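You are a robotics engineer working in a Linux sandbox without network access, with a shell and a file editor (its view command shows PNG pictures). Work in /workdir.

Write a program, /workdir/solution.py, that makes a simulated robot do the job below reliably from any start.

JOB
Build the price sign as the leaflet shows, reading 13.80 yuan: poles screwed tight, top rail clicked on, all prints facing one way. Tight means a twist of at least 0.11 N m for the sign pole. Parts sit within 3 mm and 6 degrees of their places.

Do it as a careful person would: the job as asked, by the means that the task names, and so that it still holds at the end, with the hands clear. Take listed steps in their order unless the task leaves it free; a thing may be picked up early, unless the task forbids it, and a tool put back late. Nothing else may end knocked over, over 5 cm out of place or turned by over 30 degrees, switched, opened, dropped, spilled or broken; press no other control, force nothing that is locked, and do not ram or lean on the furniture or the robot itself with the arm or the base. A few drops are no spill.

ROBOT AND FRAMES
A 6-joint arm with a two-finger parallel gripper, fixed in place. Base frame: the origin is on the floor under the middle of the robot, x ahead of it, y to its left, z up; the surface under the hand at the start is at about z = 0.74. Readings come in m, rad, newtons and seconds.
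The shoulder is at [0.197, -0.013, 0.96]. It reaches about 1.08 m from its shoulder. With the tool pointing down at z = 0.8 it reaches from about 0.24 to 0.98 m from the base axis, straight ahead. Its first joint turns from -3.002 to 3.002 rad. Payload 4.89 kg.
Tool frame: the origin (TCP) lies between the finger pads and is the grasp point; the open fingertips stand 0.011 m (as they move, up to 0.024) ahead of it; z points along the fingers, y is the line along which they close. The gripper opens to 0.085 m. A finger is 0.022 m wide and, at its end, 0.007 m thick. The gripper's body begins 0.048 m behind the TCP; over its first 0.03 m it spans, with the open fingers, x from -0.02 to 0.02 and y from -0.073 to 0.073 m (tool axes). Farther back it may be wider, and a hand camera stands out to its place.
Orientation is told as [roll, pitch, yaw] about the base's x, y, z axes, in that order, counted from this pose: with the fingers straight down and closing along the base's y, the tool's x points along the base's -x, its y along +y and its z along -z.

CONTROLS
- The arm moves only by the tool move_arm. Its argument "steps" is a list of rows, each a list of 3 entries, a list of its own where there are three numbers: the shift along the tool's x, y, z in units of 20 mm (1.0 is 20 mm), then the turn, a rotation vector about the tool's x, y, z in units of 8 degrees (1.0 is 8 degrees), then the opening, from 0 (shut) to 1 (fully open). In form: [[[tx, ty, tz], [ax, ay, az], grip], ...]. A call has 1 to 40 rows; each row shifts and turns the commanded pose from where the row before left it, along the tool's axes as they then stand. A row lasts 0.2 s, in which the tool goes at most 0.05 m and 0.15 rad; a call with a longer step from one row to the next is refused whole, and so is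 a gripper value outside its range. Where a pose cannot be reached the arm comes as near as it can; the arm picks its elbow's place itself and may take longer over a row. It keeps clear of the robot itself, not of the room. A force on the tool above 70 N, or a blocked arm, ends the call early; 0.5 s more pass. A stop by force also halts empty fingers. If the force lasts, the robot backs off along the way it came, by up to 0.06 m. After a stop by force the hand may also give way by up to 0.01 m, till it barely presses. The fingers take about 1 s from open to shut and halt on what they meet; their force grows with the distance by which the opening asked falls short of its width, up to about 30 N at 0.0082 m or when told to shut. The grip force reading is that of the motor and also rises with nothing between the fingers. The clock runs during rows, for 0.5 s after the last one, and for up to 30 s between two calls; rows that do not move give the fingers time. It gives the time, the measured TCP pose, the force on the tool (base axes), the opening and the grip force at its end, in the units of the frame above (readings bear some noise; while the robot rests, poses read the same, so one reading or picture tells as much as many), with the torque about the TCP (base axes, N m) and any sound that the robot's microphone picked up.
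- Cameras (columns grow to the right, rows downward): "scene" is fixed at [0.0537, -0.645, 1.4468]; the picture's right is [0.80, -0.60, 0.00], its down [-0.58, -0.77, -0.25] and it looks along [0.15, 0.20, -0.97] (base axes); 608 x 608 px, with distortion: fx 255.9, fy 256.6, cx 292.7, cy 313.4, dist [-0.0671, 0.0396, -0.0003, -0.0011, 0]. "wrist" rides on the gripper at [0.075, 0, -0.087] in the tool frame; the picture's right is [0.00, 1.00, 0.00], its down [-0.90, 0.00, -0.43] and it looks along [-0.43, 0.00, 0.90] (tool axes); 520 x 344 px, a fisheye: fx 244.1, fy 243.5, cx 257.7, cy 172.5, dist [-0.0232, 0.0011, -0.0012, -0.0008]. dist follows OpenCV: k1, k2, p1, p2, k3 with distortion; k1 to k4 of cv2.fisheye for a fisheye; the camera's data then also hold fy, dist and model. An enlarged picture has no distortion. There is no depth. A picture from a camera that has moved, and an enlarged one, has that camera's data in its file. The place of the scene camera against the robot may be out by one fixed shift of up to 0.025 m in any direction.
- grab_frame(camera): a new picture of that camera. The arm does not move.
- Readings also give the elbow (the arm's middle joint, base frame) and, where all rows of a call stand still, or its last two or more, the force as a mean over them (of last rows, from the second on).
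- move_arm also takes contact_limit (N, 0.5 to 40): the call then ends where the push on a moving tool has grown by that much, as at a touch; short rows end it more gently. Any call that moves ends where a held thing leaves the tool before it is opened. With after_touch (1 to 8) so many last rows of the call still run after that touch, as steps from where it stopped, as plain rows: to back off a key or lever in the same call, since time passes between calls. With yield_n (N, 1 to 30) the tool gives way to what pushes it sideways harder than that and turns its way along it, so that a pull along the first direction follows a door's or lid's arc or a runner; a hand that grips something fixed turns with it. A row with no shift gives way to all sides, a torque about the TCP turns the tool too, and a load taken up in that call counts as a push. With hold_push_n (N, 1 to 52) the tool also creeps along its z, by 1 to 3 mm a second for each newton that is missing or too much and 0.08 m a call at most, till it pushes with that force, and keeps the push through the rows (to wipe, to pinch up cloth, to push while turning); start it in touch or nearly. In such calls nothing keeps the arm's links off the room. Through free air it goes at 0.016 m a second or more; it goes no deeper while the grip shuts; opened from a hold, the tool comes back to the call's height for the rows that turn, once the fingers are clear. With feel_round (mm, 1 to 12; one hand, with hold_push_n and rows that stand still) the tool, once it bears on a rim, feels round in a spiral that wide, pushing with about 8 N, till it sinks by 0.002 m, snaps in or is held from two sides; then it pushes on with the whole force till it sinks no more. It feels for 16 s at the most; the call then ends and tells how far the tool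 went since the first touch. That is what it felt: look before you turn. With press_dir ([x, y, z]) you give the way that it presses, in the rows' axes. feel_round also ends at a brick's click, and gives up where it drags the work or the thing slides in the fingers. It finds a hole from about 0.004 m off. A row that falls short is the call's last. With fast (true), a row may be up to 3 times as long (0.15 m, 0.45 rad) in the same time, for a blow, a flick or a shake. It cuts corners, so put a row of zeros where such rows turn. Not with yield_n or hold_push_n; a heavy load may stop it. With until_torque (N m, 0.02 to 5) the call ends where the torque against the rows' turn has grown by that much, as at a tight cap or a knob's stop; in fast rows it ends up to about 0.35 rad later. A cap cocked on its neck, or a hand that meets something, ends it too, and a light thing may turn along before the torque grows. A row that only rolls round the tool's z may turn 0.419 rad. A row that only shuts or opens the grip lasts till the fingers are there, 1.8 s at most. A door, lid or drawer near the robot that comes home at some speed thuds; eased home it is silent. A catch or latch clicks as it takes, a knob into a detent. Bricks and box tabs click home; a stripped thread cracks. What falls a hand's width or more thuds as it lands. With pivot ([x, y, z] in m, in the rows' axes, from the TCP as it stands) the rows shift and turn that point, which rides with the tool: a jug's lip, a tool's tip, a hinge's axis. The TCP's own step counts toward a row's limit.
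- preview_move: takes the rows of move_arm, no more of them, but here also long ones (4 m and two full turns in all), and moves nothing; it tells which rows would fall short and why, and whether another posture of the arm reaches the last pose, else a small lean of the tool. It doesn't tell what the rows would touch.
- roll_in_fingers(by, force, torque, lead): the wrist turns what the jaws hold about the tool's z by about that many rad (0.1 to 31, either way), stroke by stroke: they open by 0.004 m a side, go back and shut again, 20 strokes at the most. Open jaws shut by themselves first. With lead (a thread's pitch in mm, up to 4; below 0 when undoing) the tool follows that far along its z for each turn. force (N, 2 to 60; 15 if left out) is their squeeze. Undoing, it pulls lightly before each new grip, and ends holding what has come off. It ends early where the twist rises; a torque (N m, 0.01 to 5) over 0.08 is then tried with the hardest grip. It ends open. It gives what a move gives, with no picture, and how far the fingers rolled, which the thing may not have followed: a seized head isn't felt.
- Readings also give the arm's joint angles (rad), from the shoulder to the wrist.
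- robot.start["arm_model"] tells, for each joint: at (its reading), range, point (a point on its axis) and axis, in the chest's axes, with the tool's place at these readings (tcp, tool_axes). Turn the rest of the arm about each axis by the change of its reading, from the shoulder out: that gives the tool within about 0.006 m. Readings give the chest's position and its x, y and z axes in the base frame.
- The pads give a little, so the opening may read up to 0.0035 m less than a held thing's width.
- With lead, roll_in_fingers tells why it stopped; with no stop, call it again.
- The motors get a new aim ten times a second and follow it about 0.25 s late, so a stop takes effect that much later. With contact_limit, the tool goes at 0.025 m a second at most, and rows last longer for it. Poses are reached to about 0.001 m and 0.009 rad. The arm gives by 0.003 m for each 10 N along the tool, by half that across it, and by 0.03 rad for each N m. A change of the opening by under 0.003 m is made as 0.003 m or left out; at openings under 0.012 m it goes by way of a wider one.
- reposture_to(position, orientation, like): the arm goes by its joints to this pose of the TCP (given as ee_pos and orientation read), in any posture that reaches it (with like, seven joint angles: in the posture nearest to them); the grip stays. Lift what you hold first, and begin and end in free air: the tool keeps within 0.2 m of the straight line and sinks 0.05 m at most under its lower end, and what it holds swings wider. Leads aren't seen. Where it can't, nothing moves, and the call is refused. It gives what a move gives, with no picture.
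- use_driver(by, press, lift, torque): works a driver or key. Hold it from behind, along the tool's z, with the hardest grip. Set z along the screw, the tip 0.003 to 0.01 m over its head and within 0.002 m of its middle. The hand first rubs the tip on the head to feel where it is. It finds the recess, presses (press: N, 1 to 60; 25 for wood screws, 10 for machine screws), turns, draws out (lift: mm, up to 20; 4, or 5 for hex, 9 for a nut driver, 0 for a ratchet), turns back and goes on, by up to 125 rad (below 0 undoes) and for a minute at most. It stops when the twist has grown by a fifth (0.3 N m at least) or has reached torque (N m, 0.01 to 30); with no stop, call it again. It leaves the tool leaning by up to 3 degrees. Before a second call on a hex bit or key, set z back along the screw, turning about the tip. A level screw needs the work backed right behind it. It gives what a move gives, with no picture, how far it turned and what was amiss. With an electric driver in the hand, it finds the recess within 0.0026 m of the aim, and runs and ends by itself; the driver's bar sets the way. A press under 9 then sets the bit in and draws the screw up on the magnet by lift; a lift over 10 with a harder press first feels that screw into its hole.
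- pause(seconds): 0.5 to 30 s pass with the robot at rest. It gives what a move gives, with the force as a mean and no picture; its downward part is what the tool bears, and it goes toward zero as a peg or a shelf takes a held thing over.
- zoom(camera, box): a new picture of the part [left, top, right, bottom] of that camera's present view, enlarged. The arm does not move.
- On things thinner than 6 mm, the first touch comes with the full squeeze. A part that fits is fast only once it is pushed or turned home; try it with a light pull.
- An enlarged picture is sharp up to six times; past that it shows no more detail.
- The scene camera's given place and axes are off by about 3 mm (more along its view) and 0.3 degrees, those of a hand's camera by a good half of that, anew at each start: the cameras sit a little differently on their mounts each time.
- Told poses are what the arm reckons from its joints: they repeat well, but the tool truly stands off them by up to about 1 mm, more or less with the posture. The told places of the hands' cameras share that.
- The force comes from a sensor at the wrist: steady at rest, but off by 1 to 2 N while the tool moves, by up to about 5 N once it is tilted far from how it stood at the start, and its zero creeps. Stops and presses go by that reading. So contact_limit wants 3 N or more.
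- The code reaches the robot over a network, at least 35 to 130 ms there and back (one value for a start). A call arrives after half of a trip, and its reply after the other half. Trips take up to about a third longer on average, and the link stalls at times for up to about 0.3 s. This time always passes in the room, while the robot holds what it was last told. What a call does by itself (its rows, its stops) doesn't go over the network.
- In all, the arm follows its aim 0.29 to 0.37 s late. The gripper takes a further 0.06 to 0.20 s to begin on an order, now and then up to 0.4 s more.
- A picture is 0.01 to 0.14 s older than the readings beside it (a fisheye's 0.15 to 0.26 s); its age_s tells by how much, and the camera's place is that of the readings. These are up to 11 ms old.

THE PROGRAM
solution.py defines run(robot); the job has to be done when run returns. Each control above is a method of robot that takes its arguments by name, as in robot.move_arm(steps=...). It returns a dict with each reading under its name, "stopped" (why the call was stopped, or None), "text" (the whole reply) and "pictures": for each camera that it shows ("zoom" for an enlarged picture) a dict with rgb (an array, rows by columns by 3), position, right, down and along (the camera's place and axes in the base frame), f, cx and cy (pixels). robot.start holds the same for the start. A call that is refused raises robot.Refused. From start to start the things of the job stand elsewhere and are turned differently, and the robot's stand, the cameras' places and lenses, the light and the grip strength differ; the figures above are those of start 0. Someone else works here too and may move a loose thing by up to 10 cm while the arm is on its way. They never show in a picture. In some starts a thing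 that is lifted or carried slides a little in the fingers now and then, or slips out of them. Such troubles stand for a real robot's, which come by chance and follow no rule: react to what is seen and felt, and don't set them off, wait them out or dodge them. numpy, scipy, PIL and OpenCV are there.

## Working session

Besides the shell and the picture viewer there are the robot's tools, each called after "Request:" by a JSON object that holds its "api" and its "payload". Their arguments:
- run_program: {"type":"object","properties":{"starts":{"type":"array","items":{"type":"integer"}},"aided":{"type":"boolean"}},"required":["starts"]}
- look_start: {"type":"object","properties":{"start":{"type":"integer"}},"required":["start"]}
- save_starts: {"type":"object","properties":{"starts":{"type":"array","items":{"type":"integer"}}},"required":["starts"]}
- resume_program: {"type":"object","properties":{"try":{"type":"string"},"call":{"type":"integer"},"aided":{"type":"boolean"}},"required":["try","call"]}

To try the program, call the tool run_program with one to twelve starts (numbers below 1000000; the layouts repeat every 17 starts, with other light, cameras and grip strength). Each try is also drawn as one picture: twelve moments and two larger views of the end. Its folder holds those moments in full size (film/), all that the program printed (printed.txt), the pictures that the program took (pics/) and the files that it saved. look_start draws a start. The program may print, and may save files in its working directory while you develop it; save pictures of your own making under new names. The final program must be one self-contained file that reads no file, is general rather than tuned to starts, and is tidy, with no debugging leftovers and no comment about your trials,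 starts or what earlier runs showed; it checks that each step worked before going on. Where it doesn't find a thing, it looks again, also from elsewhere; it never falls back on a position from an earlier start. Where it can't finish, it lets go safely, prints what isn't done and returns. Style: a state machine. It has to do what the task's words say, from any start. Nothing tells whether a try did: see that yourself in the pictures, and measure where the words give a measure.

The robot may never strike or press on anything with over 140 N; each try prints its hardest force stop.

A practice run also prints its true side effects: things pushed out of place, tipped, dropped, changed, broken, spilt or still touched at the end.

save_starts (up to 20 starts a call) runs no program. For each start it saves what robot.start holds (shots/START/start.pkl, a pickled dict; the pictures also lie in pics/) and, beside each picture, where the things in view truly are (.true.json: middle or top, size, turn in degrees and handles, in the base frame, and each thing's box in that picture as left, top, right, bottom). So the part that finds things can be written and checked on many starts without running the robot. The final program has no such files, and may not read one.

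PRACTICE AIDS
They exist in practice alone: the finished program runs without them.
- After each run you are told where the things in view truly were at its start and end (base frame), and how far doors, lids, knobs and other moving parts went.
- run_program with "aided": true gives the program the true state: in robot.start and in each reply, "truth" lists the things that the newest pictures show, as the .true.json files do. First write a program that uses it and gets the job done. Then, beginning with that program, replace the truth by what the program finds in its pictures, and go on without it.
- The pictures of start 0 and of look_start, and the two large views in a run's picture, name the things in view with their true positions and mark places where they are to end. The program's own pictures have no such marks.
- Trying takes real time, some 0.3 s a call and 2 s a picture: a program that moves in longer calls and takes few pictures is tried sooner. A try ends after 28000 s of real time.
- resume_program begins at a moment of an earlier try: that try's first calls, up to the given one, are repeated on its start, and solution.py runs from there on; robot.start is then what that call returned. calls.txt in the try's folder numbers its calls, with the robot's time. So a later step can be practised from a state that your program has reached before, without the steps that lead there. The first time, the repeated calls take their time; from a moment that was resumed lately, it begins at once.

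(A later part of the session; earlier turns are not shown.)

```bash
cd /workdir; cat dev/log.py dev/drop.py dev/rp.py dev/mk.sh dev/lg dev/tr dev/fm.py
```

```text
import re as _re, builtins as _b, time as _t, pickle as _pk, traceback as _tb
_LOG=open('log.txt','w'); _T0=_t.time()
def print(*a,**k):
    _b.print(*a,file=_LOG,flush=True)
    if a and isinstance(a[0],str) and _re.match('[A-Z_]+: |Not done|The sign|CRASH',a[0]): _b.print(*a)
np.set_printoptions(precision=1,suppress=True,linewidth=200)
_TRUTH=[]
class Logged:
    def __init__(self,robot):
        self._r=robot; self.start=robot.start; self.Refused=robot.Refused; self.n=0; self.last=robot.start
    def __getattr__(self,name):
        if name.startswith('_'): raise AttributeError(name)
        f=getattr(self._r,name)
        def call(**k):
            r=f(**k); self.n+=1; self.last=r if 't' in r else self.last
            if name in('zoom','grab_frame'): _TRUTH[:]=r.get('truth',[])
            if name in('zoom','grab_frame'): print(f'  [{self.n}]',name,k)
            elif name!='preview_move':
                keep=[l for l in r['text'].split('\n') if not _re.match('joint|elbow|chest|orient|mean force|ft_torque|grasp_force',l)]
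                print(f'  [{self.n}]',name,{a:(len(b) if a=='steps' else b) for a,b in k.items() if a!='press_dir'},'; '.join(keep).replace('; the commanded pose',';cp')[:430])
            return r
        return call
_NF=[0]
def save_fit(fit,tag=''):
    ims=[]
    for v,m in list(zip(fit.views,fit.matches))[:3]:
        im=np.ascontiguousarray(v.rgb).copy()
        if len(m[0]):
            r,_,_,sc=residuals(v,fit.T,m); uv=v.project(apply(fit.T,m[0]))
            for p,w,e,s,kd in zip(uv,m[3],r,sc,m[4]):
                c=((0,255,0) if kd==0 else (0,255,255)) if (w>0 and abs(e)<0.45*MM+0.8/s) else (255,0,255)
                cv2.circle(im,tuple(int(a) for a in np.round(np.clip(p,-1e3,1e3)*16)),18,c,-1,cv2.LINE_AA,4)
        ims.append(cv2.resize(im,(520,520)))
    _NF[0]+=1; cv2.imwrite(f'f{_NF[0]:03d}.jpg',np.hstack(ims)[...,::-1]); return _NF[0]
SHAPE_NAMES={globals()[n]:n for n in 'CLOSED_FRAME BASE STAND POLE FRAME TILE RAIL CARD STAR TILE_HOLDER CARD_HOLDER LEAFLET'.split()}
_trusted=trusted
_TN={BASE:'sign base',STAND:'sign base',FRAME:'price frame',CLOSED_FRAME:'price frame',CARD:'name card',STAR:'starburst',POLE:'pole',RAIL:'top rail',TILE:' tile'}
def true_of(shape,T,truth):
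    m=apply(T,{STAND:BASE,CLOSED_FRAME:FRAME}.get(shape,shape).middle)
    c=[t for t in truth if _TN.get(shape,'?') in t['name']]
    if not c: return ''
    t=min(c,key=lambda t:np.linalg.norm(t['centre']-m)); e=(m-t['centre'])@T[:3,:3]*1000
    return 'ERR%s %s tilt %.0f/%s'%('!' if np.linalg.norm(e)>3.5 else '',e,math.acos(np.clip(T[2,2],-1,1))/DEG,t['tilt'])
def trusted(fit):
    import sys
    ok=_trusted(fit); d=untwist(inv(fit.guess)@fit.T)
    print('      fit',save_fit(fit),sys._getframe(1).f_code.co_name,SHAPE_NAMES[fit.shape],'OK' if ok else 'BAD','%.2f %.2f'%(fit.share,fit.firm),fit.count,d[:3]*1000,d[3:]/DEG,true_of(fit.shape,fit.T,_TRUTH)); return ok
_SNAP=open('snaps.pkl','wb'); _VIEWS=[]
_view=Eyes._view
def _v(self,picture):
    v=_view(self,picture); v.call=self.robot.n; v.truth=list(_TRUTH); _VIEWS[:]=_VIEWS[-3:]+[v]; return v
Eyes._view=_v
def _snap(cls,name):
    f=getattr(cls,name)
    def g(self,*a):
        sc=self if cls is Scene else self.scene; arm=sc.arm; ix=lambda p:sc.parts.index(p) if p in sc.parts else None
        pl=lambda p:p and (ix(p.carrier),p.offset,p.entry,p.rest)
        d=dict(tag=name,nf=_NF[0]+1,call=arm.robot.n,parts=[(p.name,SHAPE_NAMES[p.shape],p.T,ix(p.on),p.legend,p.absent,pl(p.home)) for p in sc.parts],
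               fix=sc.eyes.camera.fix,tint=sc.eyes.camera.tint,mount=sc.eyes.mount,table=(sc.table.T,sc.table.half,sc.table.walls),aim=arm.aim,gap=arm.gap,
               load=arm.load and (SHAPE_NAMES[arm.load.shape],arm.load.T),part=ix(a[0] if cls is Scene else self.part),goal=pl(getattr(self,'goal',None)))
        try: return f(self,*a)
        finally:
            vs=a[1] if cls is Scene else [v for v in _VIEWS if v.call>d['call']]
            d['views']=[(v.call,v.tool,v.gap,[(SHAPE_NAMES[t.shape],t.T) for t in v.load],v.truth) for v in vs]
            _pk.dump(d,_SNAP); _SNAP.flush()
    setattr(cls,name,g)
for _c,_n in ((Scene,'settle'),(Scene,'guesses'),(Hand,'inspect'),(Job,'plan')): _snap(_c,_n)
def _wrap(cls,name,show):
    f=getattr(cls,name)
    def g(self,*a,**k):
        r=f(self,*a,**k); s=show(self,r,*a)
        if s: print('    ',name,s)
        return r
    setattr(cls,name,g)
_wrap(Hand,'height',lambda s,r,p:'%.1f off %s'%(r*1000,untwist(inv(p.T)@s.arm.pose@s.arm.load.T)[:2]*1000))
_wrap(Job,'error',lambda s,r,p,g:r[0]<0.03 and '%s %.1f %.1f %.1f°'%(p.name,r[0]*1000,r[1]*1000,r[2]/DEG))
_wrap(Job,'plan',lambda s,r:s.leg and '%s rough=%s w=%.0f open=%s goal=%s carrier=%s z=%s p=%s'%(s.part.name,s.leg[2].grasp.rough,s.leg[2].grasp.width*1000,[round(h.opening*1000) for h in (s.leg[0],s.leg[2]) if h],s.leg[1] is s.goal,s.leg[1].carrier and s.leg[1].carrier.name,s.leg[2].grasp.G[:3,2],s.leg[2].grasp.G[:3,3]*1000))
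_wrap(Scene,'discover',lambda s,r,v:' '.join('%s(%.0f,%.0f)'%(p.name,*(p.middle[:2]*1000)) for p in s.parts if p.on is None))
_wrap(Scene,'guesses',lambda s,r,p,*a:p.name+' '+' '.join(str(np.round(apply(T,p.shape.middle)*1000).astype(int)) for T in r))
_wrap(Hand,'drag',lambda s,r,p,h,w:'%s z=%s way %s'%(p.name,(h.T@h.grasp.G)[:3,2],w*1000))
_read=read
def read(shape,T,views,others):
    r=_read(shape,T,views,others); print('      read',r[0],'' if r[1] is T else 'FLIPPED'); return r
_calibrate=calibrate
def calibrate(v):
    r=_calibrate(v); print('     cal %.2f'%r,untwist(v[0].camera.fix)*1000); return r
def _state(name):
    f=getattr(Job,name)
    def g(self):
        print('==',name,'call',self.robot.n,'t %.0f'%self.robot.last['t'],'real %.0f'%(_t.time()-_T0)); return f(self)
    setattr(Job,name,g)
for _s in State:
    if _s is not State.END: _state(_s.name.lower())
def run(robot):
    job=Job(Logged(robot))
    if 'prepare' in globals(): prepare(job)
    try: job.run()
    except Exception: print('CRASH '+_tb.format_exc())

def prepare(job):
    import random
    rng=random.Random(int(sum(job.robot.start['ee_pos'])*1e4)+int(job.robot.start['pictures']['wrist']['rgb'].sum())%9973)
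    arm=job.arm; dropped=set(); follow=arm.follow; travel=arm.travel
    def t(postures):
        step=job.todo[0] if job.todo else None
        if arm.load is None or step in dropped or job.hand.part is None or job.leg is None: return travel(postures)
        dropped.add(step)
        if rng.random()>CHANCE.get(step.part,0.7): return travel(postures)
        def f(path,**k):
            n=min(len(path),rng.choice((0,2,3,4,5,6,8,10,13)))
            if n: follow(path[:n])
            arm.follow=follow; print('INJECT: drop',step.words,n,len(path))
            arm.grip(arm.gap+0.012); arm.robot.pause(seconds=1); arm.grip(0)
            raise Trouble('the part slipped out of the fingers')
        arm.follow=f
        try: travel(postures)
        finally: arm.follow=follow
    arm.travel=t
CHANCE={'pole':0.5,'tile':0.35,'frame':0.7,'top rail':0.8,'name card':0.9,'starburst':0.9}
exec(open('/workdir/dev/lib.py').read())
import os
np.set_printoptions(precision=2,suppress=True,linewidth=200)
KIN=Kinematics(pickle.load(open('/workdir/shots/18/start.pkl','rb')))
_LENS=pickle.load(open('/workdir/shots/18/start.pkl','rb'))['pictures']['wrist']
SN={globals()[n]:n for n in 'CLOSED_FRAME BASE STAND POLE FRAME TILE RAIL CARD STAR TILE_HOLDER CARD_HOLDER LEAFLET'.split()}
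def snaps(run,tag=None):
    run=sorted(glob.glob('/workdir/runs/'+run+'*'))[0] if not run.startswith('/') else run
    f=open(run+'/snaps.pkl','rb'); out=[]
    while True:
        try: d=pickle.load(f)
        except EOFError: return out
        d['run']=run
        if tag in (None,d['tag']): out.append(d)
class FakeArm(Arm):
    def __init__(s): pass
    gap=0; pose=property(lambda s:s.aim)
def scene(d,pics=True):
    sc=Scene.__new__(Scene); G=globals()
    sc.parts=[Part(n,G[s],T.copy()) for n,s,T,*_ in d['parts']]
    pl=lambda p:p and Place(None if p[0] is None else sc.parts[p[0]],p[1],p[2]/MM,p[3]/MM)
    for p,(n,s,T,on,leg,ab,home) in zip(sc.parts,d['parts']): p.on=None if on is None else sc.parts[on]; p.legend=leg; p.absent=ab; p.home=pl(home)
    t=sc.table=Table.__new__(Table); t.T,t.half,t.walls=d['table']
    a=sc.arm=FakeArm(); a.kin=KIN; a.aim=d['aim']; a.gap=a.opening=d['gap']; a.load=d['load'] and Thing(G[d['load'][0]],d['load'][1])
    e=sc.eyes=Eyes.__new__(Eyes); e.arm=a; e.camera=Camera(); e.camera.fix=d['fix']; e.camera.tint=d['tint']; e.mount=d['mount']; e.lens=View(_LENS,e.camera)
    sc.views=[]; sc.truth=[]
    for call,tool,gap,load,truth in d['views'] if pics else ():
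        v=View(loadpic(glob.glob(f"{d['run']}/pics/{call:03d}_*.png")[0]),e.camera); v.tool,v.gap=tool,gap
        v.hand=[Thing(hand_shape(round(gap/MM)),tool)]; v.load=[Thing(G[s],T) for s,T in load]; sc.views.append(v); sc.truth=truth or sc.truth
    sc.goal=pl(d['goal']); sc.part=None if d['part'] is None else sc.parts[d['part']]
    return sc
_TN={BASE:'sign base',STAND:'sign base',FRAME:'price frame',CLOSED_FRAME:'price frame',CARD:'name card',STAR:'starburst',POLE:'pole',RAIL:'top rail',TILE:' tile',TILE_HOLDER:'tile holder',CARD_HOLDER:'card holder'}
def terr(shape,T,truth):
    m=apply(T,{STAND:BASE,CLOSED_FRAME:FRAME}.get(shape,shape).middle); c=[t for t in truth if _TN.get(shape,'?') in t['name']]
    if not c: return None
    t=min(c,key=lambda t:np.linalg.norm(t['centre']-m)); tilt=math.acos(np.clip(abs(T[2,2]),-1,1))/DEG
    return np.linalg.norm(m-t['centre'])*1000,abs(tilt-min(t['tilt'],180-t['tilt']))
def why(ob,g,T,lift):
    tool=T@g.G; before=shifted(tool,-0.045*tool[:3,2]); q=ob.posture(tool)
    if tool[2,2]>-0.25: return 'flat'
    if q is None: return 'reach' if KIN.joints(tool) is None else 'posture'
    ways=ob.straight(before,tool),ob.straight(tool,shifted(tool,lift*EZ))
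    if None in ways: return 'straight'
    if min(ob.arm(q) for q in (ways[0][0],q,ways[1][-1]))<0.006: return 'links'
    if ob.hand(tool,g.width)<0.0004: return 'hand'
    return 'open' if Hold(ob,g,T,lift).cost is None else 'OK'
#!/bin/bash
cd /workdir; cat "$@" > solution.py; python3 -m py_compile solution.py
#!/bin/bash
# condensed log: drop plain moves/pictures
f=$(ls -d /workdir/runs/$1* | head -1)/log.txt
grep -v -E "^  \[[0-9]+\] (zoom|pause|grab_frame)|== next|hold_push_n': 2\}" $f | grep -v -P "^  \[[0-9]+\] move_arm \{'steps': [0-9]+\} t:.*finger_gap: [0-9.-]+$" | sed -E "s/ee_pos: //; s/ft_force: /F/; s/finger_gap: /gap /; s/move_arm \{'steps': /mv{/; s/'//g; s/stopped in row ([0-9]+): the force on the tool changed by as much as was asked.*/TOUCH \1/; s/the tool went since the first touch:/went/; s/contact_limit: /cl/; s/hold_push_n: /push/; s/ t: [0-9.]+;//; s/ real [0-9]+//; s/^ +/ /; s/  +/ /g" | uniq | cut -c1-${2:-250}
#!/bin/bash
# context round each trouble: dev/tr RUN before after
/workdir/dev/lg $1 ${4:-170} | grep -v "== next" | grep -E -B${2:-8} -A${3:-10} "^[A-Z_]+: |^CRASH"
import sys,glob,cv2,numpy as np
run=sorted(glob.glob('/workdir/runs/'+sys.argv[1]+'*'))[0]; size=int(sys.argv[2]); cols=int(sys.argv[3]); ims=[]
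for a in sys.argv[4:]:
    if a[0]=='p': f=glob.glob(f'{run}/pics/{int(a[1:]):03d}_*.png')[0]
    elif a[0]=='m': f=sorted(glob.glob(f'{run}/film/*.png'))[int(a[1:])]
    else: f=(glob.glob(f'{run}/f{int(a):03d}.jpg')+glob.glob(f'{run}/*/f{int(a):03d}.jpg'))[0]
    im=cv2.imread(f); n=max(1,im.shape[1]//im.shape[0]) if a[0] not in 'pm' else 1
    for x in np.array_split(im,n,1):
        x=cv2.resize(x,(size,size*x.shape[0]//x.shape[1]),interpolation=cv2.INTER_AREA); cv2.putText(x,a,(3,16),0,0.55,(0,255,255),2); ims.append(x)
W=np.zeros((size*((len(ims)+cols-1)//cols),size*cols,3),np.uint8)
for k,x in enumerate(ims): W[k//cols*size:k//cols*size+x.shape[0],k%cols*size:(k%cols+1)*size]=x[:size]
cv2.imwrite('/workdir/pics/m.png',W)
```

```bash
cd /workdir; cat src/d_vision.py
```

```text
# ---------------------------------------------------------------- pictures

def rise(x, a, b):
    return np.clip((x - a) / (b - a), 0, 1)


def chroma(rgb):
    """Red and blue against green, as logarithms."""
    log = np.log(rgb + 6.0)
    return log[..., 0] - log[..., 1], log[..., 2] - log[..., 1]


def fill(mask, shape, pixels):
    """Paint a shape into a mask, given the pixels of its hull points."""
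    for piece in np.split(np.round(pixels * 8).astype(np.int32), shape.hulls[1]):
        piece = piece[piece[:, 0] > -7e4]
        if len(piece) > 2:
            cv2.fillConvexPoly(mask, cv2.convexHull(piece), 1, cv2.LINE_4, 3)
    return mask


class Camera:
    """What has been learnt about the camera: the correction to its told pose and the table's tint."""

    def __init__(self):
        self.fix = np.eye(4)
        self.tint = np.zeros(2)


class View:
    """One picture with its geometry. hand is the gripper as it stood, for what it hides."""

    def __init__(self, picture, camera):
        self.camera = camera
        self.tool, self.gap, self.hand, self.load = None, None, [], []
        self.rgb = picture["rgb"]
        self.smooth = cv2.GaussianBlur(self.rgb.astype(np.float32), (0, 0), 0.8)
        u, _, vt = np.linalg.svd(np.column_stack([picture[k] for k in ("right", "down", "along")]))
        self.told = pose(u @ vt, picture["position"])
        self.focal = np.array([picture["f"], picture.get("fy", picture["f"])])
        self.centre = np.array([picture["cx"], picture["cy"]])
        self.fisheye = picture["dist"] if picture.get("model") == "fisheye" else None
        self.size = np.array(self.rgb.shape[1::-1])

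    @property
    def pose(self):
        return self.told @ self.camera.fix

    def project(self, pts):
        return self.pixels(apply(inv(self.pose), pts))

    def pixels(self, c):
        """Pixels of points given in the camera's own axes; far outside for what it cannot see."""
        xy = c[..., :2] / np.maximum(c[..., 2:], 1e-6)
        r = np.linalg.norm(xy, axis=-1, keepdims=True) + 1e-9
        if self.fisheye is not None:
            a, k = np.arctan(r), self.fisheye
            xy = xy * a * (1 + k[0] * a ** 2 + k[1] * a ** 4 + k[2] * a ** 6 + k[3] * a ** 8) / r
        limit = 8000 / self.focal[0] if self.fisheye is None else 1.75
        return np.where((c[..., 2:] > 1e-3) & (r < limit), xy * self.focal + self.centre, -1e4)

    def within(self, uv, rim=0):
        return np.all((uv >= rim) & (uv <= self.size - 1 - rim), -1)

    def colours(self, uv):
        uv = np.ascontiguousarray(uv, np.float32)
        return cv2.remap(self.smooth, uv, None, cv2.INTER_LINEAR, borderMode=cv2.BORDER_REPLICATE)

    def cover(self, things, grow=2):
        """The pixels that these things and the hand take up."""
        mask = np.zeros(self.size[::-1], np.uint8)
        for thing in list(things) + self.hand + self.load:
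            fill(mask, thing.shape, self.project(apply(thing.T, thing.shape.hulls[0])))
        return cv2.dilate(mask, np.ones((2 * grow + 1,) * 2, np.uint8))

    def brightness(self):
        """How bright the table is in this picture."""
        rgb = self.smooth[::4, ::4]
        bare = self.likeness(rgb, "table") > 0.8
        return float(np.percentile(rgb[..., 1][bare], 60) if bare.mean() > 0.02 else np.median(rgb[..., 1]))

    def glare(self):
        """How much each pixel outshines the table round it."""
        small = self.smooth[::4, ::4]
        bare = self.bareness(small) * (small[..., 1] < 250) + 1e-3
        table = cv2.GaussianBlur(bare * small[..., 1], (0, 0), 12) / cv2.GaussianBlur(bare, (0, 0), 12)
        return rise(self.smooth[..., 1] / cv2.resize(table, tuple(self.size)), 1.15, 1.3)

    def bareness(self, rgb):
        """How much these pixels look like the table outside deep shadow."""
        return self.likeness(rgb, "table") * rise(rgb[..., 1] / self.brightness, 0.3, 0.55)

    def likeness(self, rgb, colour):
        """How much these pixels look like a colour, from 0 to 1, judged against the table's tint."""
        red, blue = chroma(rgb)
        red, blue = red - self.camera.tint[0], blue - self.camera.tint[1]
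        if colour == "red":
            return rise(red + 0.5 * blue, 0.45, 0.8)
        if colour == "orange":
            return rise(red, 0.52, 0.68) * rise(-blue - 0.6 * red, 0.0, 0.25)
        if colour == "yellow":
            return rise(-blue - 2.2 * red, 0.1, 0.4) * rise(-blue, 0.4, 0.7)
        if colour == "wood":
            return rise(-blue, 0.3, 0.42) * rise(-blue - 2.2 * red, 0.4, 0.1) * rise(red, 0.68, 0.52)
        if colour == "table":
            return rise(np.hypot(red, blue), 0.11, 0.05)
        return rise(red - blue, 0.06, 0.16) * rise(red, 0.36, 0.26) * rise(-blue, 0.5, 0.38)


class Thing:
    """A shape at a pose."""

    def __init__(self, shape, T):
        self.shape, self.T = shape, T

    def cast(self, eye, rays):
        R = self.T[:3, :3]
        return self.shape.cast((eye - self.T[:3, 3]) @ R, rays @ R)

    @property
    def middle(self):
        return apply(self.T, self.shape.middle)


class Edges:
    """The edges of a thing that a view should show, and the search for them in the picture."""

    OUTLINE, CREASE, RIM = range(3)

    def __init__(self, thing, view, others=()):
        self.view, self.colour, self.shiny = view, thing.shape.colour, thing.shape is POLE
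        eye = view.pose[:3, 3]
        sharp, p, t, rim = thing.shape.edges(apply(inv(thing.T), eye))
        w, t = apply(thing.T, sharp), t @ thing.T[:3, :3].T
        dist = np.linalg.norm(w - eye, axis=1)
        ray = (w - eye) / dist[:, None]
        side = np.cross(t, ray)
        size = np.linalg.norm(side, axis=1)
        keep = view.within(view.project(w), 4) & (size > 0.2)
        keep[keep] = thing.cast(eye, ray[keep])[0] > dist[keep] - 2.0 * MM
        p, w, rim, dist, ray, side = (a[keep] for a in (p, w, rim, dist, ray, side / np.maximum(size, 1e-9)[:, None]))
        n = len(p)
        aside = (w + side * (0.8 * MM * np.array([1, -1]))[:, None, None]).reshape(-1, 3) - eye
        aside /= np.linalg.norm(aside, axis=1, keepdims=True)
        depth, normal = thing.cast(eye, aside)
        depth, normal = depth.reshape(2, n), normal.reshape(2, n, 3)
        hit = np.isfinite(depth)
        outline = hit[0] != hit[1]
        jump = np.abs(np.diff(np.where(hit, depth, 0), axis=0))[0] > 6 * MM
        crease = hit[0] & hit[1] & (jump | (np.sum(normal[0] * normal[1], 1) < 0.6))
        side = side * np.where(hit[0] & ~hit[1], -1.0, 1.0)[:, None]
        keep = outline | crease | rim
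        near = w + side * 1.5 * MM - eye
        near /= np.linalg.norm(near, axis=1, keepdims=True)
        for other in list(others) + view.hand + view.load:
            to = other.middle - eye
            if n and np.linalg.norm(to - ray * (ray @ to)[:, None], axis=1).min() < other.shape.radius + 3 * MM:
                behind = other.cast(eye, near)[0]
                keep &= (behind > dist - 0.5 * MM) & (other.cast(eye, ray)[0] > dist - 0.5 * MM)
                if other.shape.colour == self.colour != "grey":
                    keep &= ~(outline & np.isfinite(behind))
        self.local, self.side = p[keep], side[keep]
        self.kind = np.where(rim, self.RIM, np.where(outline, self.OUTLINE, self.CREASE))[keep]

    def trace(self, T, reach, use):
        """Look across some edges, within reach (m). Gives pixels, normals, offsets, slopes and how sure each peak is."""
        view, kind, side = self.view, self.kind[use], self.side[use]
        w = apply(T, self.local[use])
        uv = view.project(w)
        ray = w - view.pose[:3, 3]
        tangent = view.project(w + 0.1 * MM * np.cross(ray / np.linalg.norm(ray, axis=1, keepdims=True), side)) - uv
        tangent /= np.maximum(np.linalg.norm(tangent, axis=1, keepdims=True), 1e-9)
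        normal = tangent[:, ::-1] * (1, -1)
        out = np.sum((view.project(w + MM * side) - uv) * normal, 1)
        normal *= np.where(out < 0, -1, 1)[:, None]
        scale = float(np.median(np.abs(out))) / MM
        span = max(2.0, reach * scale)
        pad = int(np.clip(0.7 * MM * scale, 2, 4))
        s = np.arange(-int(span) - pad - 3, int(span) + pad + 4)
        line = uv[:, None] + s[None, :, None] * normal[:, None]
        wide = float(np.clip(0.6 * MM * scale, 0.7, 3))
        rgb = sum(view.colours(line + k * wide * tangent[:, None]) for k in (-1, 0, 1)) / 3
        change = np.zeros(rgb.shape)
        change[:, 1:-1] = rgb[:, 2:] - rgb[:, :-2]
        slope = contrast = np.linalg.norm(change, axis=2)
        grey = self.colour == "grey"
        like = 1 - view.bareness(rgb) if grey else view.likeness(rgb, self.colour)
        if self.shiny:
            sudden = change - (np.roll(change, 3, 1) + np.roll(change, -3, 1)) / 2
            sharp = np.linalg.norm(sudden, axis=2) * (np.sum(sudden * change, 2) > 0)
            slope, contrast = sharp, sharp * np.minimum(1, sharp / (slope + 1e-6))
            like = 1 - view.likeness(rgb, "table")
        inner, outer = np.roll(like, pad, 1), np.roll(like, -pad, 1)
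        border = np.clip(1.6 * (inner - outer), 0.4 if grey else 0, 1)
        sure = np.clip(contrast / (np.linalg.norm(rgb, axis=2) + 30) / 0.06, 0, 1)
        sure *= np.where((kind == self.OUTLINE)[:, None], border, 1.0 if grey else np.maximum(inner, outer))
        sure *= 0.75 + 0.25 * slope / (slope.max(1, keepdims=True) + 1e-6)
        sure *= (slope >= np.roll(slope, 1, 1)) & (slope > np.roll(slope, -1, 1)) & (np.abs(s) <= span) & view.within(line)
        return uv, normal, s, span, slope, sure

    def search(self, T, reach, creases):
        """Find each edge within reach (m). Gives local points, found pixels, pixel normals, weights, kinds."""
        use = np.ones(len(self.kind), bool) if creases else self.kind == self.OUTLINE
        if not use.any():
            return np.zeros((0, 3)), np.zeros((0, 2)), np.zeros((0, 2)), np.zeros(0), np.zeros(0, int)
        uv, normal, s, span, slope, sure = self.trace(T, reach, use)
        score = sure * np.exp(-0.6 * (s / span) ** 2)
        i, k = np.arange(len(uv)), np.clip(score.argmax(1), 1, len(s) - 2)
        a, b, c = slope[i, k - 1], slope[i, k], slope[i, k + 1]
        offset = s[k] + np.clip(0.5 * (a - c) / np.minimum(a - 2 * b + c, -1e-6), -0.5, 0.5)
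        weight = np.where(score[i, k] > 0.2, sure[i, k], 0) * np.where(self.kind[use] == self.CREASE, 0.3, 1.0)
        return self.local[use], uv + offset[:, None] * normal, normal, weight, self.kind[use]


class PadEdges(Edges):
    """The edges of the two finger pads, in tool axes."""

    def __init__(self, view):
        self.view, self.colour, self.shiny = view, "grey", False
        g, tip = view.gap / 2 / MM, finger_tip(view.gap) / MM
        w, back, thick, skin, r = 11, tip - 37.4, 6.5, 1.5, 5.25
        eye = apply(inv(view.tool), view.pose[:3, 3]) / MM
        out = unit([tip - r - eye[2], 0, eye[0] - w + r]) * r + (w - r, 0, tip - r)
        lines = [((-w, g, back + 2), (-w, g, tip - r - 2), (0, -1, 0), 10, self.OUTLINE),
                 ((r + 1 - w, g, tip), (w - r - 1, g, tip), (0, -1, 1), 6, self.OUTLINE),
                 ((out[0], g + 1, out[2]), (out[0], g + thick - 1, out[2]), (1, 0, 1), 8, self.OUTLINE),
                 ((w, g + thick, tip - 11), (w, g + thick, tip - r - 1), (0, 1, 0), 4, self.OUTLINE),
                 ((-w, g + 0.6, back), (-w, g + skin - 0.6, back), (-1, 0, -1), 5, self.OUTLINE),
                 ((w, g + skin + 1, back), (w, g + thick - 1, back), (1, 0, -1), 8, self.CREASE),
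                 ((w, g + skin, back + 2), (w, g + skin, tip - r - 2), (0, 1, 0), 12, self.CREASE),
                 ((w, g + thick, back + 2), (w, g + thick, tip - 16), (0, 1, 0), 8, self.CREASE)]
        rows = [(p * flip * MM, unit(np.subtract(b, a)) * flip, np.multiply(n, flip), kind)
                for flip in ((1, 1, 1), (1, -1, 1)) for a, b, n, count, kind in lines
                for p in np.linspace(a, b, count)]
        self.local, along, outward, self.kind = map(np.array, zip(*rows))
        side = np.cross(along, self.local - eye * MM)
        side *= (np.sign(np.sum(side * outward, 1)) / np.linalg.norm(side, axis=1))[:, None]
        self.side = side @ view.tool[:3, :3].T


def calibrate(views):
    """Correct the camera's told pose from pictures of the fingers. Gives the share of their outline that fits."""
    camera, prior = views[0].camera, np.diag(np.repeat((1.7 * MM, 0.003), 3) ** -2)
    for reach in np.array((5, 5, 3, 2, 1.2, 0.7, 0.5, 0.5)) * MM:
        matches = [PadEdges(v).search(v.tool, reach, reach < MM) for v in views]
        for _ in range(4):
            H, g, good = prior, -prior @ untwist(camera.fix), []
            for view, match in zip(views, matches):
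                r, _, J, scale = residuals(view, view.tool, match)
                w = edge_weights(r, scale, np.sqrt(match[3]), reach) * (4 if reach < MM else 1)
                H, g = H + (J.T * w) @ J, g + (J.T * w) @ r
                good += list(((match[3] > 0) & (np.abs(r) < 0.3 * MM))[match[4] == Edges.OUTLINE])
            camera.fix = camera.fix @ twist(np.linalg.solve(H, g))
    return float(np.mean(good))


def residuals(view, T, match):
    """Misfit of matched edges in m, with its derivatives for a twist of the thing and one of the camera."""
    p, found, normal = match[:3]
    to_cam = inv(view.pose) @ T
    c = apply(to_cam, p)
    uv = view.pixels(c)
    grad = np.stack([np.sum((view.pixels(c + 1e-5 * e) - uv) * normal, 1) / 1e-5 for e in np.eye(3)], 1)
    scale = np.maximum(np.linalg.norm(grad, axis=1), 1e-6)
    grad /= scale[:, None]
    local = grad @ to_cam[:3, :3]
    return (np.sum((found - uv) * normal, 1) / scale, np.hstack([local, np.cross(p, local)]),
            -np.hstack([grad, np.cross(c, grad)]), scale)


def twist(x):
    return pose(turn(x[3:]), x[:3])


def untwist(T):
    return np.concatenate([T[:3, 3], turn_vector(T[:3, :3])])


class Fit:
    """The pose at which a shape's edges agree best with some views, and how well they do.

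    give is the expected error of the guess, as three shifts and three turns in the axes of the pose about.
    """

    def __init__(self, shape, guess, views, give, about=None, others=(), reach=6 * MM):
        self.shape, self.T, self.views, self.guess = shape, guess, views, guess
        frame = np.eye(4) if about is None else inv(about) @ guess
        R, p = frame[:3, :3], frame[:3, 3]
        change = np.block([[R, np.cross(p, R.T).T], [np.zeros((3, 3)), R]])
        self.prior = change.T @ np.diag(np.array(give, float) ** -2) @ change
        for reach in (reach, 0.5 * reach):
            self._scan([Edges(Thing(shape, self.T), view, others) for view in views], reach)
        for reach in (1.4 * MM, 0.9 * MM, 0.9 * MM):
            self.matches = [Edges(Thing(shape, self.T), view, others).search(self.T, reach, True) for view in views]
            for _ in range(4):
                self._improve(reach)
        r, J, _, scale = map(np.concatenate, zip(*(residuals(v, self.T, m) for v, m in zip(views, self.matches))))
        weight, kind = (np.concatenate([match[k] for match in self.matches]) for k in (3, 4))
        near, outline = (weight > 0) & (np.abs(r) < 0.45 * MM + 0.8 / scale), kind == Edges.OUTLINE
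        self.count, self.expected = int(np.sum(near & outline)), int(np.sum(outline))
        self.share = self.count / max(self.expected, 1)
        self.merit = self.share + 0.5 * np.sum(near & ~outline) / max(np.sum(~outline), 1)
        telling = self._telling(J) * np.where(outline, 1, 0.5)
        self.firm = float(telling @ near / (telling.sum() + 1e-9))

    def _telling(self, J):
        """For each edge, how much it tells that the others do not."""
        return np.sum(J @ np.linalg.inv(J.T @ J / max(len(J), 1) / MM ** 2 + self.prior) * J, 1)

    def _scan(self, edges, reach):
        """Move to the pose within reach at which the edges best meet peaks, by ever finer random trials.

        Edges that tell what few others tell count for more, and a pose that sinks into the table for less.
        """
        traces = []
        for seen in edges:
            use = np.arange(len(seen.kind))[::len(seen.kind) // 200 + 1]
            if len(use):
                uv, normal, _, _, _, sure = seen.trace(self.T, reach, use)
                _, J, _, scale = residuals(seen.view, self.T, (seen.local[use], uv, normal))
                sure = sure * np.where(seen.kind[use] == Edges.CREASE, 0.3, 1.0)[:, None]
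                traces.append((J, scale, np.pad(sure, ((0, 0), (40, 40)))))
        if not traces:
            return
        J = np.vstack([trace[0] for trace in traces])
        shares = np.split(self._telling(J), np.cumsum([len(trace[0]) for trace in traces])[:-1])
        hull, up = self.shape.hulls[0], self.T[2, :3]
        lifts, above = np.hstack([np.tile(up, (len(hull), 1)), np.cross(hull, up)]), apply(self.T, hull)[:, 2] - TABLE
        rng, off, best = np.random.default_rng(0), untwist(inv(self.guess) @ self.T), np.zeros((1, 6))
        for step, blur in np.array([(0.45, 0.25), (0.2, 0.16), (0.1, 0.1), (0.05, 0.07), (0.03, 0.05)]) * reach:
            spread = np.linalg.inv(self.prior * (0.45 * reach / step) ** 2 + J.T @ J / len(J) / step ** 2)
            steps = rng.normal(size=(1200, 6)) @ np.linalg.cholesky(spread).T
            trials = np.vstack([best, best[rng.integers(len(best), size=len(steps))] + steps])
            score = 0.05 * np.minimum((trials @ lifts.T + above).min(1) / MM + 1.5, 0)
            score -= 0.004 * np.sum((trials + off) @ self.prior * (trials + off), 1)
            for (Jv, scale, sure), share in zip(traces, shares):
                width = 0.7 + blur * np.median(scale)
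                near = np.max([np.roll(sure, k, 1) * math.exp(-0.5 * (k / width) ** 2)
                               for k in range(-int(2 * width), int(2 * width) + 1)], 0)
                column = np.rint(Jv @ trials.T * scale[:, None]).astype(int) + near.shape[1] // 2
                score += share @ np.take_along_axis(near, np.clip(column, 0, near.shape[1] - 1), 1) / sum(map(sum, shares))
            best = trials[np.argsort(-score)[:40]]
        self.T = self.T @ twist(best[0])

    def _improve(self, reach):
        H, g = self.prior, -self.prior @ untwist(inv(self.guess) @ self.T)
        for view, match in zip(self.views, self.matches):
            r, J, _, scale = residuals(view, self.T, match)
            w = edge_weights(r, scale, match[3], reach)
            H, g = H + (J.T * w) @ J, g + (J.T * w) @ r
        self.T = self.T @ twist(np.linalg.solve(H, g))


def edge_weights(r, scale, weight, reach):
    noise = 0.25 * MM + 0.5 / scale
    return weight / noise ** 2 / (1 + (r / (0.25 * reach + 0.3 / scale)) ** 2) ** 2
```

```bash
cd /workdir; cat src/h_table.py src/h_zsearch.py src/h_zzprints.py
```

```text
class Table:
    """The table top as some views show it: its outline, its bare places, and the walls that may stand round it."""

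    CELL, HALF = 0.006, 1.5

    def __init__(self, views, inside):
        g = np.arange(-self.HALF, self.HALF, self.CELL)
        grid = np.stack(np.broadcast_arrays(g, g[:, None], TABLE), -1)
        layers = []
        for view in views:
            uv = view.project(grid).astype(np.float32)
            layers.append((view.colours(uv), cv2.remap(1 - view.cover([], 6), uv, None, cv2.INTER_NEAREST) > 0))
        red, blue = np.hstack([chroma(rgb[known]) for rgb, known in layers])
        counts = cv2.GaussianBlur(np.histogram2d(red, blue, 160, [[-0.8, 0.8]] * 2)[0], (0, 0), 1.5)
        peaks = np.argwhere((counts == cv2.dilate(counts, np.ones((9, 9)))) & (counts > 0.25 * counts.max()))
        views[0].camera.tint = peaks[peaks[:, 1].argmax()] * 0.01 - 0.795
        bare = np.max([views[0].likeness(cv2.blur(rgb, (3, 3)), "table") * known for rgb, known in layers], 0)
        self.bare = cv2.morphologyEx((bare > 0.5).astype(np.uint8), cv2.MORPH_OPEN, np.ones((5, 5), np.uint8))
        _, labels, stats, _ = cv2.connectedComponentsWithStats(cv2.dilate(self.bare, np.ones((9, 9), np.uint8)))
        self.bare[labels != 1 + stats[1:, cv2.CC_STAT_AREA].argmax()] = 0
        (x, y), size, angle = cv2.minAreaRect(cv2.findNonZero(self.bare))
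        self.T = flat(x * self.CELL - self.HALF, y * self.CELL - self.HALF, TABLE, angle * DEG)
        self.half = np.array(size) * self.CELL / 2
        sides = [(s * self.T[:3, k], self.half[k]) for k in (0, 1) for s in (-1, 1)]
        sides = [(normal, normal @ self.T[:3, 3] + half) for normal, half in sides]
        self.walls = [(normal, offset) for normal, offset in sides if (inside @ normal).max() < offset - 0.12]

    @property
    def extent(self):
        corners = apply(self.T, box_corners((*-self.half, 0), (*self.half, 0)))
        return corners.min(0), corners.max(0)

    def depth(self, pts):
        """How far inside the table's edges points lie."""
        return (self.half - np.abs(apply(inv(self.T), pts)[..., :2])).min(-1)

    def backs(self, view):
        """The pixels of a view behind which the table lies."""
        mask = np.zeros(view.size[::-1], np.uint8)
        s = np.linspace(-1, 1, 60)
        uv = view.project(apply(self.T, np.stack(np.broadcast_arrays(s * (self.half[0] - 0.012),
                                                                     s[:, None] * (self.half[1] - 0.012), 0.0), -1)))
        for quad in np.stack([uv[1:, 1:], uv[1:, :-1], uv[:-1, :-1], uv[:-1, 1:]], 2).reshape(-1, 4, 2):
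            if quad.min() > -9e3:
                cv2.fillConvexPoly(mask, np.round(quad).astype(np.int32), 1)
        return mask

    def lattice(self, pitch):
        """Points spread evenly over the top, row by row and to and fro."""
        nx, ny = np.ceil(2 * self.half / pitch).astype(int)
        cells = [(i if j % 2 else nx - 1 - i, j) for j in range(ny) for i in range(nx)]
        xy = ((np.array(cells) + 0.5) / (nx, ny) * 2 - 1) * self.half
        return apply(self.T, np.insert(xy, 2, 0, axis=1))


# ---------------------------------------------------------------- searching

class Evidence:
    """How much each pixel of some views speaks for (up to 1) or against (down to -1) a thing of one colour."""

    def __init__(self, views, colour, others, table):
        self.views, self.maps, self.known = views, [], []
        for view in views:
            bare = view.bareness(view.smooth)
            like = 1 - bare if colour == "paper" else view.likeness(view.smooth, colour)
            if colour == "grey":
                glare = view.glare * (1 - np.maximum(view.likeness(view.smooth, "wood"), view.likeness(view.smooth, "yellow")))
                like, bare = np.maximum(like, glare), bare * (1 - glare)
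            if colour in ("grey", "paper", "wood"):
                like = cv2.morphologyEx(like * table.backs(view), cv2.MORPH_OPEN, np.ones((5, 5), np.uint8))
            alike = [o for o in others if colour in (o.shape.colour, "paper")]
            explained = view.cover(alike, 3) | view.cover([o for o in others if o.shape is LEAFLET], 9)
            for base in (o for o in alike if o.shape is BASE):
                top = view.cover([base], 0) > view.cover([], 0)
                if top.any():
                    explained[top & (view.smooth[..., 1] > 1.5 * np.median(view.smooth[top, 1]))] = 0
            known = (1 - view.cover([], 3)).astype(np.float32)
            against = bare + 0.25 * (1 - like) * (1 - bare) * table.backs(view)
            self.maps.append(cv2.blur(known * (like * (1 - explained) - against), (3, 3)).astype(np.float32))
            self.known.append(known)

    def at(self, pts):
        """The mean evidence at points, over the views that show them."""
        total, count = 0, 0.3
        for view, evidence, known in zip(self.views, self.maps, self.known):
            uv = view.project(pts.reshape(len(pts), -1, 3)).astype(np.float32)
            total = total + cv2.remap(evidence, uv, None, cv2.INTER_LINEAR)
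            count = count + cv2.remap(known, uv, None, cv2.INTER_LINEAR)
        return (total / count).reshape(pts.shape[:-1])

    def overlap(self, shape, T):
        """The evidence within a shape's silhouettes, and how many pixels they have."""
        pts, total, area = apply(T, shape.hulls[0]), 0.0, 1e-9
        for view, evidence, known in zip(self.views, self.maps, self.known):
            uv = view.project(pts)
            seen = uv[uv[:, 0] > -9e3]
            if len(seen):
                lo, hi = (np.clip(a, 0, view.size).astype(int) for a in (seen.min(0), seen.max(0) + 2))
                if np.all(hi > lo):
                    mask = fill(np.zeros((hi - lo)[::-1], np.uint8), shape, uv - lo) > 0
                    total += evidence[lo[1]:hi[1], lo[0]:hi[0]][mask].sum()
                    area += known[lo[1]:hi[1], lo[0]:hi[0]][mask].sum()
        return total, area

    def polish(self, shape, T, loose):
        """Shift and turn a pose while its overlap grows; a loose thing may also rise and lean."""
        best = self.overlap(shape, T)[0]
        for step in np.array((1, 0.5, 0.25)) * max(4 * MM, shape.radius / 15):
            for _ in range(8):
                before = best
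                for k, sign in itertools.product(range(6) if loose else (0, 1, 5), (1, -1)):
                    x = sign * step * np.eye(6)[k] / np.repeat((1, shape.radius), 3)
                    about = pose(None, apply(T, shape.middle))
                    trial = about @ twist(x) @ inv(about) @ T
                    score = self.overlap(shape, trial)[0]
                    if score > best and (not loose or apply(trial, shape.hulls[0])[:, 2].min() > TABLE - 3 * MM):
                        best, T = score, trial
                if best == before:
                    break
        return T

    def search(self, shape, lo, hi, loose=False):
        """Likely poses of a shape between two corners, best first, each with the share of it that the evidence fills."""
        cell = max(4 * MM, shape.radius / 25)
        rim = int(2 * shape.radius / cell) + 2
        lo, hi = np.array([lo[0], lo[1], TABLE]), np.array([hi[0], hi[1], TABLE + min(2 * shape.radius, 0.27)])
        hi[2] = TABLE + 0.2 if loose else min(hi[2], TABLE + shape.high[2] + cell)
        volume = self.at(np.stack(np.meshgrid(*map(np.arange, lo, hi, [cell] * 3), indexing="ij"), -1))
        seeds = np.argwhere(volume > 0.25)
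        volume = np.pad(volume, rim, constant_values=-0.3)
        strides = np.array(volume.strides) // volume.itemsize
        pts = shape.skin[np.random.default_rng(0).permutation(len(shape.skin))[:90]]
        anchor = pts[np.linalg.norm(pts - shape.middle, axis=1).argmin()]
        found = []
        for R in attitudes(shape, loose):
            height = -((shape.hulls[0] - anchor) @ R[2]).min()
            rise_by = seeds[:, 2] * cell - height
            at = seeds[(rise_by >= -cell / 2) & (loose | (rise_by < cell / 2))]
            if len(at):
                offsets = np.round((pts - anchor) @ R.T / cell).astype(int) @ strides
                scores = volume.ravel()[((at + rim) @ strides)[:, None] + offsets].mean(1) - 0.002 * at[:, 2]
                for _ in range(2):
                    k = scores.argmax()
                    p = lo + at[k] * cell
                    p[2] = max(p[2], TABLE + height) if loose else TABLE + height
                    found.append((scores[k], pose(R, p - R @ anchor)))
                    scores[np.linalg.norm(at - at[k], axis=1) * cell < shape.radius] = -1
        found = [T for score, T in sorted(found, key=lambda f: -f[0])[:150] if score > 0]
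        found = distinct(shape, sorted(found, key=lambda T: -self.overlap(shape, T)[0]), 8)
        found = sorted((self.polish(shape, T, loose) for T in found), key=lambda T: -self.overlap(shape, T)[0])
        return [(T, np.divide(*self.overlap(shape, T))) for T in distinct(shape, found, 5)]


def attitudes(shape, loose):
    """The ways in which a shape may stand, lie or, if loose, lean."""
    rolls, pitches = {POLE: (90, 0), FRAME: (0, 96, -96), RAIL: (0, 90, -90)}.get(shape, (0,)), (0,)
    if shape in (TILE, CARD, STAR):
        rolls = (0, 90)
    if loose:
        rolls = (0, 25, 50, 70, 90, 110) if shape is POLE else (0, 30, -30, 60, -60, 90, -90)
        pitches = (0, 25, -25, 55, -55, 90, -90) if shape in (TILE, STAR) else (0,) if shape is POLE else (0, 10, -10)
    count = 60 if shape.radius > 0.07 else 24
    return [turn(EZ * k * 2 * math.pi / count) @ turn(EX * roll * DEG) @ turn(EY * pitch * DEG)
            for roll in rolls for pitch in pitches for k in range(1 if shape is POLE and roll == 0 else count)]


def distinct(shape, poses, most):
    """The first few poses that differ from each other in more than their symmetry."""
    kept = []
    for T in poses:
        if len(kept) < most and all(misplaced(shape, U, T)[0] > 0.25 * shape.radius or
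                                    misplaced(shape, U, T)[1] > 20 * DEG for U in kept):
            kept.append(T)
    return kept


def flipped(shape, T, axis):
    return T @ pose(None, shape.middle) @ pose(turn(axis * math.pi)) @ pose(None, -shape.middle)


def lookalikes(shape, T):
    """The poses at which a shape has the same outline as at T."""
    turns = {TILE: (EX, EY, EZ), CARD: (EX, EY, EZ), STAR: (EZ,), BASE: (EZ,), STAND: (EZ,)}.get(shape, ())
    return [T] + [flipped(shape, T, axis) for axis in turns]


def rivals(shape, T):
    """The poses at which a shape's outline is only nearly the same as at T."""
    if shape is POLE:
        return [flipped(shape, T, EX) @ pose(p=EZ * shift * MM) for shift in (0, 14)]
    return [flipped(shape, T, EZ)] if shape in (FRAME, RAIL) else []


def misplaced(shape, A, B):
    """Distance and angle between two poses of a shape, as far as its outline shows them."""
    distance = float(np.linalg.norm(apply(A, shape.middle) - apply(B, shape.middle)))
    if shape is POLE:
        return distance, math.acos(min(1.0, max(-1.0, A[:3, 2] @ B[:3, 2])))
    return distance, min(apart(A, T)[1] for T in lookalikes(shape, B))


# ---------------------------------------------------------------- reading prints

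SEGMENTS = {"a": (-7, 47, 7, 47), "b": (8.5, 45, 8.5, 30), "c": (8.5, 28, 8.5, 13), "d": (-7, 11, 7, 11),
            "e": (-8.5, 28, -8.5, 13), "f": (-8.5, 45, -8.5, 30), "g": (-7, 29, 7, 29), "i": (0, 46, 0, 12),
            "j": (0, 29, 0, 12), "k": (-7.5, 44, 0, 30), "l": (7.5, 44, 0, 30), "m": (-7, 21, 7, 21)}
GLYPHS = {"0": "abcdef", "1": "i", "2": "abdeg", "3": "abcdg", "4": "bcfg", "5": "acdfg", "6": "acdefg", "7": "abc",
          "8": "abcdefg", "9": "abcdfg", "Y": "gjklm"}


@functools.lru_cache(maxsize=None)
def prints_of(shape):
    """Points on the front face, and how dark each print makes them."""
    x, z = np.meshgrid(np.arange(-14, 15.0), np.arange(5, 54.0)) if shape is TILE else \
        np.meshgrid(np.arange(-76, 77.0, 2), np.arange(4, 57.0, 2))

    def stroke(x0, z0, x1, z1, width):
        s = np.clip(((x - x0) * (x1 - x0) + (z - z0) * (z1 - z0)) / ((x1 - x0) ** 2 + (z1 - z0) ** 2), 0, 1)
        return rise(np.hypot(x - x0 - s * (x1 - x0), z - z0 - s * (z1 - z0)), width / 2 + 1.5, width / 2 - 1.5)

    if shape is TILE:
        prints = {glyph: 0.75 * np.max([stroke(*SEGMENTS[k], 5.5) for k in keys], 0) for glyph, keys in GLYPHS.items()}
    else:
        prints = {"name": 0.6 * (x < -39) * (z > 13) + 0.25 * (np.abs(x - 20) < 47) * (np.abs(z - 36) < 17)}
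    return np.stack([x * MM, np.full(x.shape, shape.low[1]), z * MM], -1), prints


def ink(shape, T, views, others):
    """How dark the front face is at a pose, point by point, and how well each point was seen."""
    pts = apply(T, prints_of(shape)[0])
    total, weight = 0, np.zeros(pts.shape[:2])
    for view in views:
        eye, uv = view.pose[:3, 3], view.project(pts)
        facing = -T[:3, 1] @ unit(eye - pts.mean((0, 1)))
        if facing > 0.25:
            screens = list(others) + view.hand + view.load
            seen = view.within(uv) & ~hidden(eye, pts.reshape(-1, 3), screens, MM).reshape(weight.shape)
            seen = cv2.erode(seen.astype(np.uint8), np.ones((3, 3), np.uint8))
            seen[seen.mean(1) < 0.7] = 0
            green = view.colours(uv)[..., 1]
            paper = np.percentile(green * seen, 92, axis=1, keepdims=True)
            total = total + facing ** 2 * seen * np.clip(1 - green / (paper + 1), 0, 1)
            weight += facing ** 2 * seen
    return total / np.maximum(weight, 1e-6), np.minimum(1, weight / 0.3)


def read(shape, T, views, others):
    """What is printed on a part (None if the views do not tell), and its pose with the print upright and in front."""
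    poses = lookalikes(shape, T)
    faces = [ink(shape, U, views, others) for U in poses]
    found = []
    for k in range(4):
        (front, seen), (back, behind) = faces[k], faces[k ^ 3]
        for name, expected in prints_of(shape)[1].items():
            misfit = np.mean(seen * (front - expected) ** 2) + np.mean(behind * back ** 2)
            found.append(((misfit + 0.002) * (2 if k else 1), name, k))
    misfit, name, k = min(found)
    clear = faces[k][1].mean() > 0.3 and all(misfit < 0.75 * f[0] for f in found if f[1] != name and f[2] == k)
    return name if clear else None, poses[k]
```

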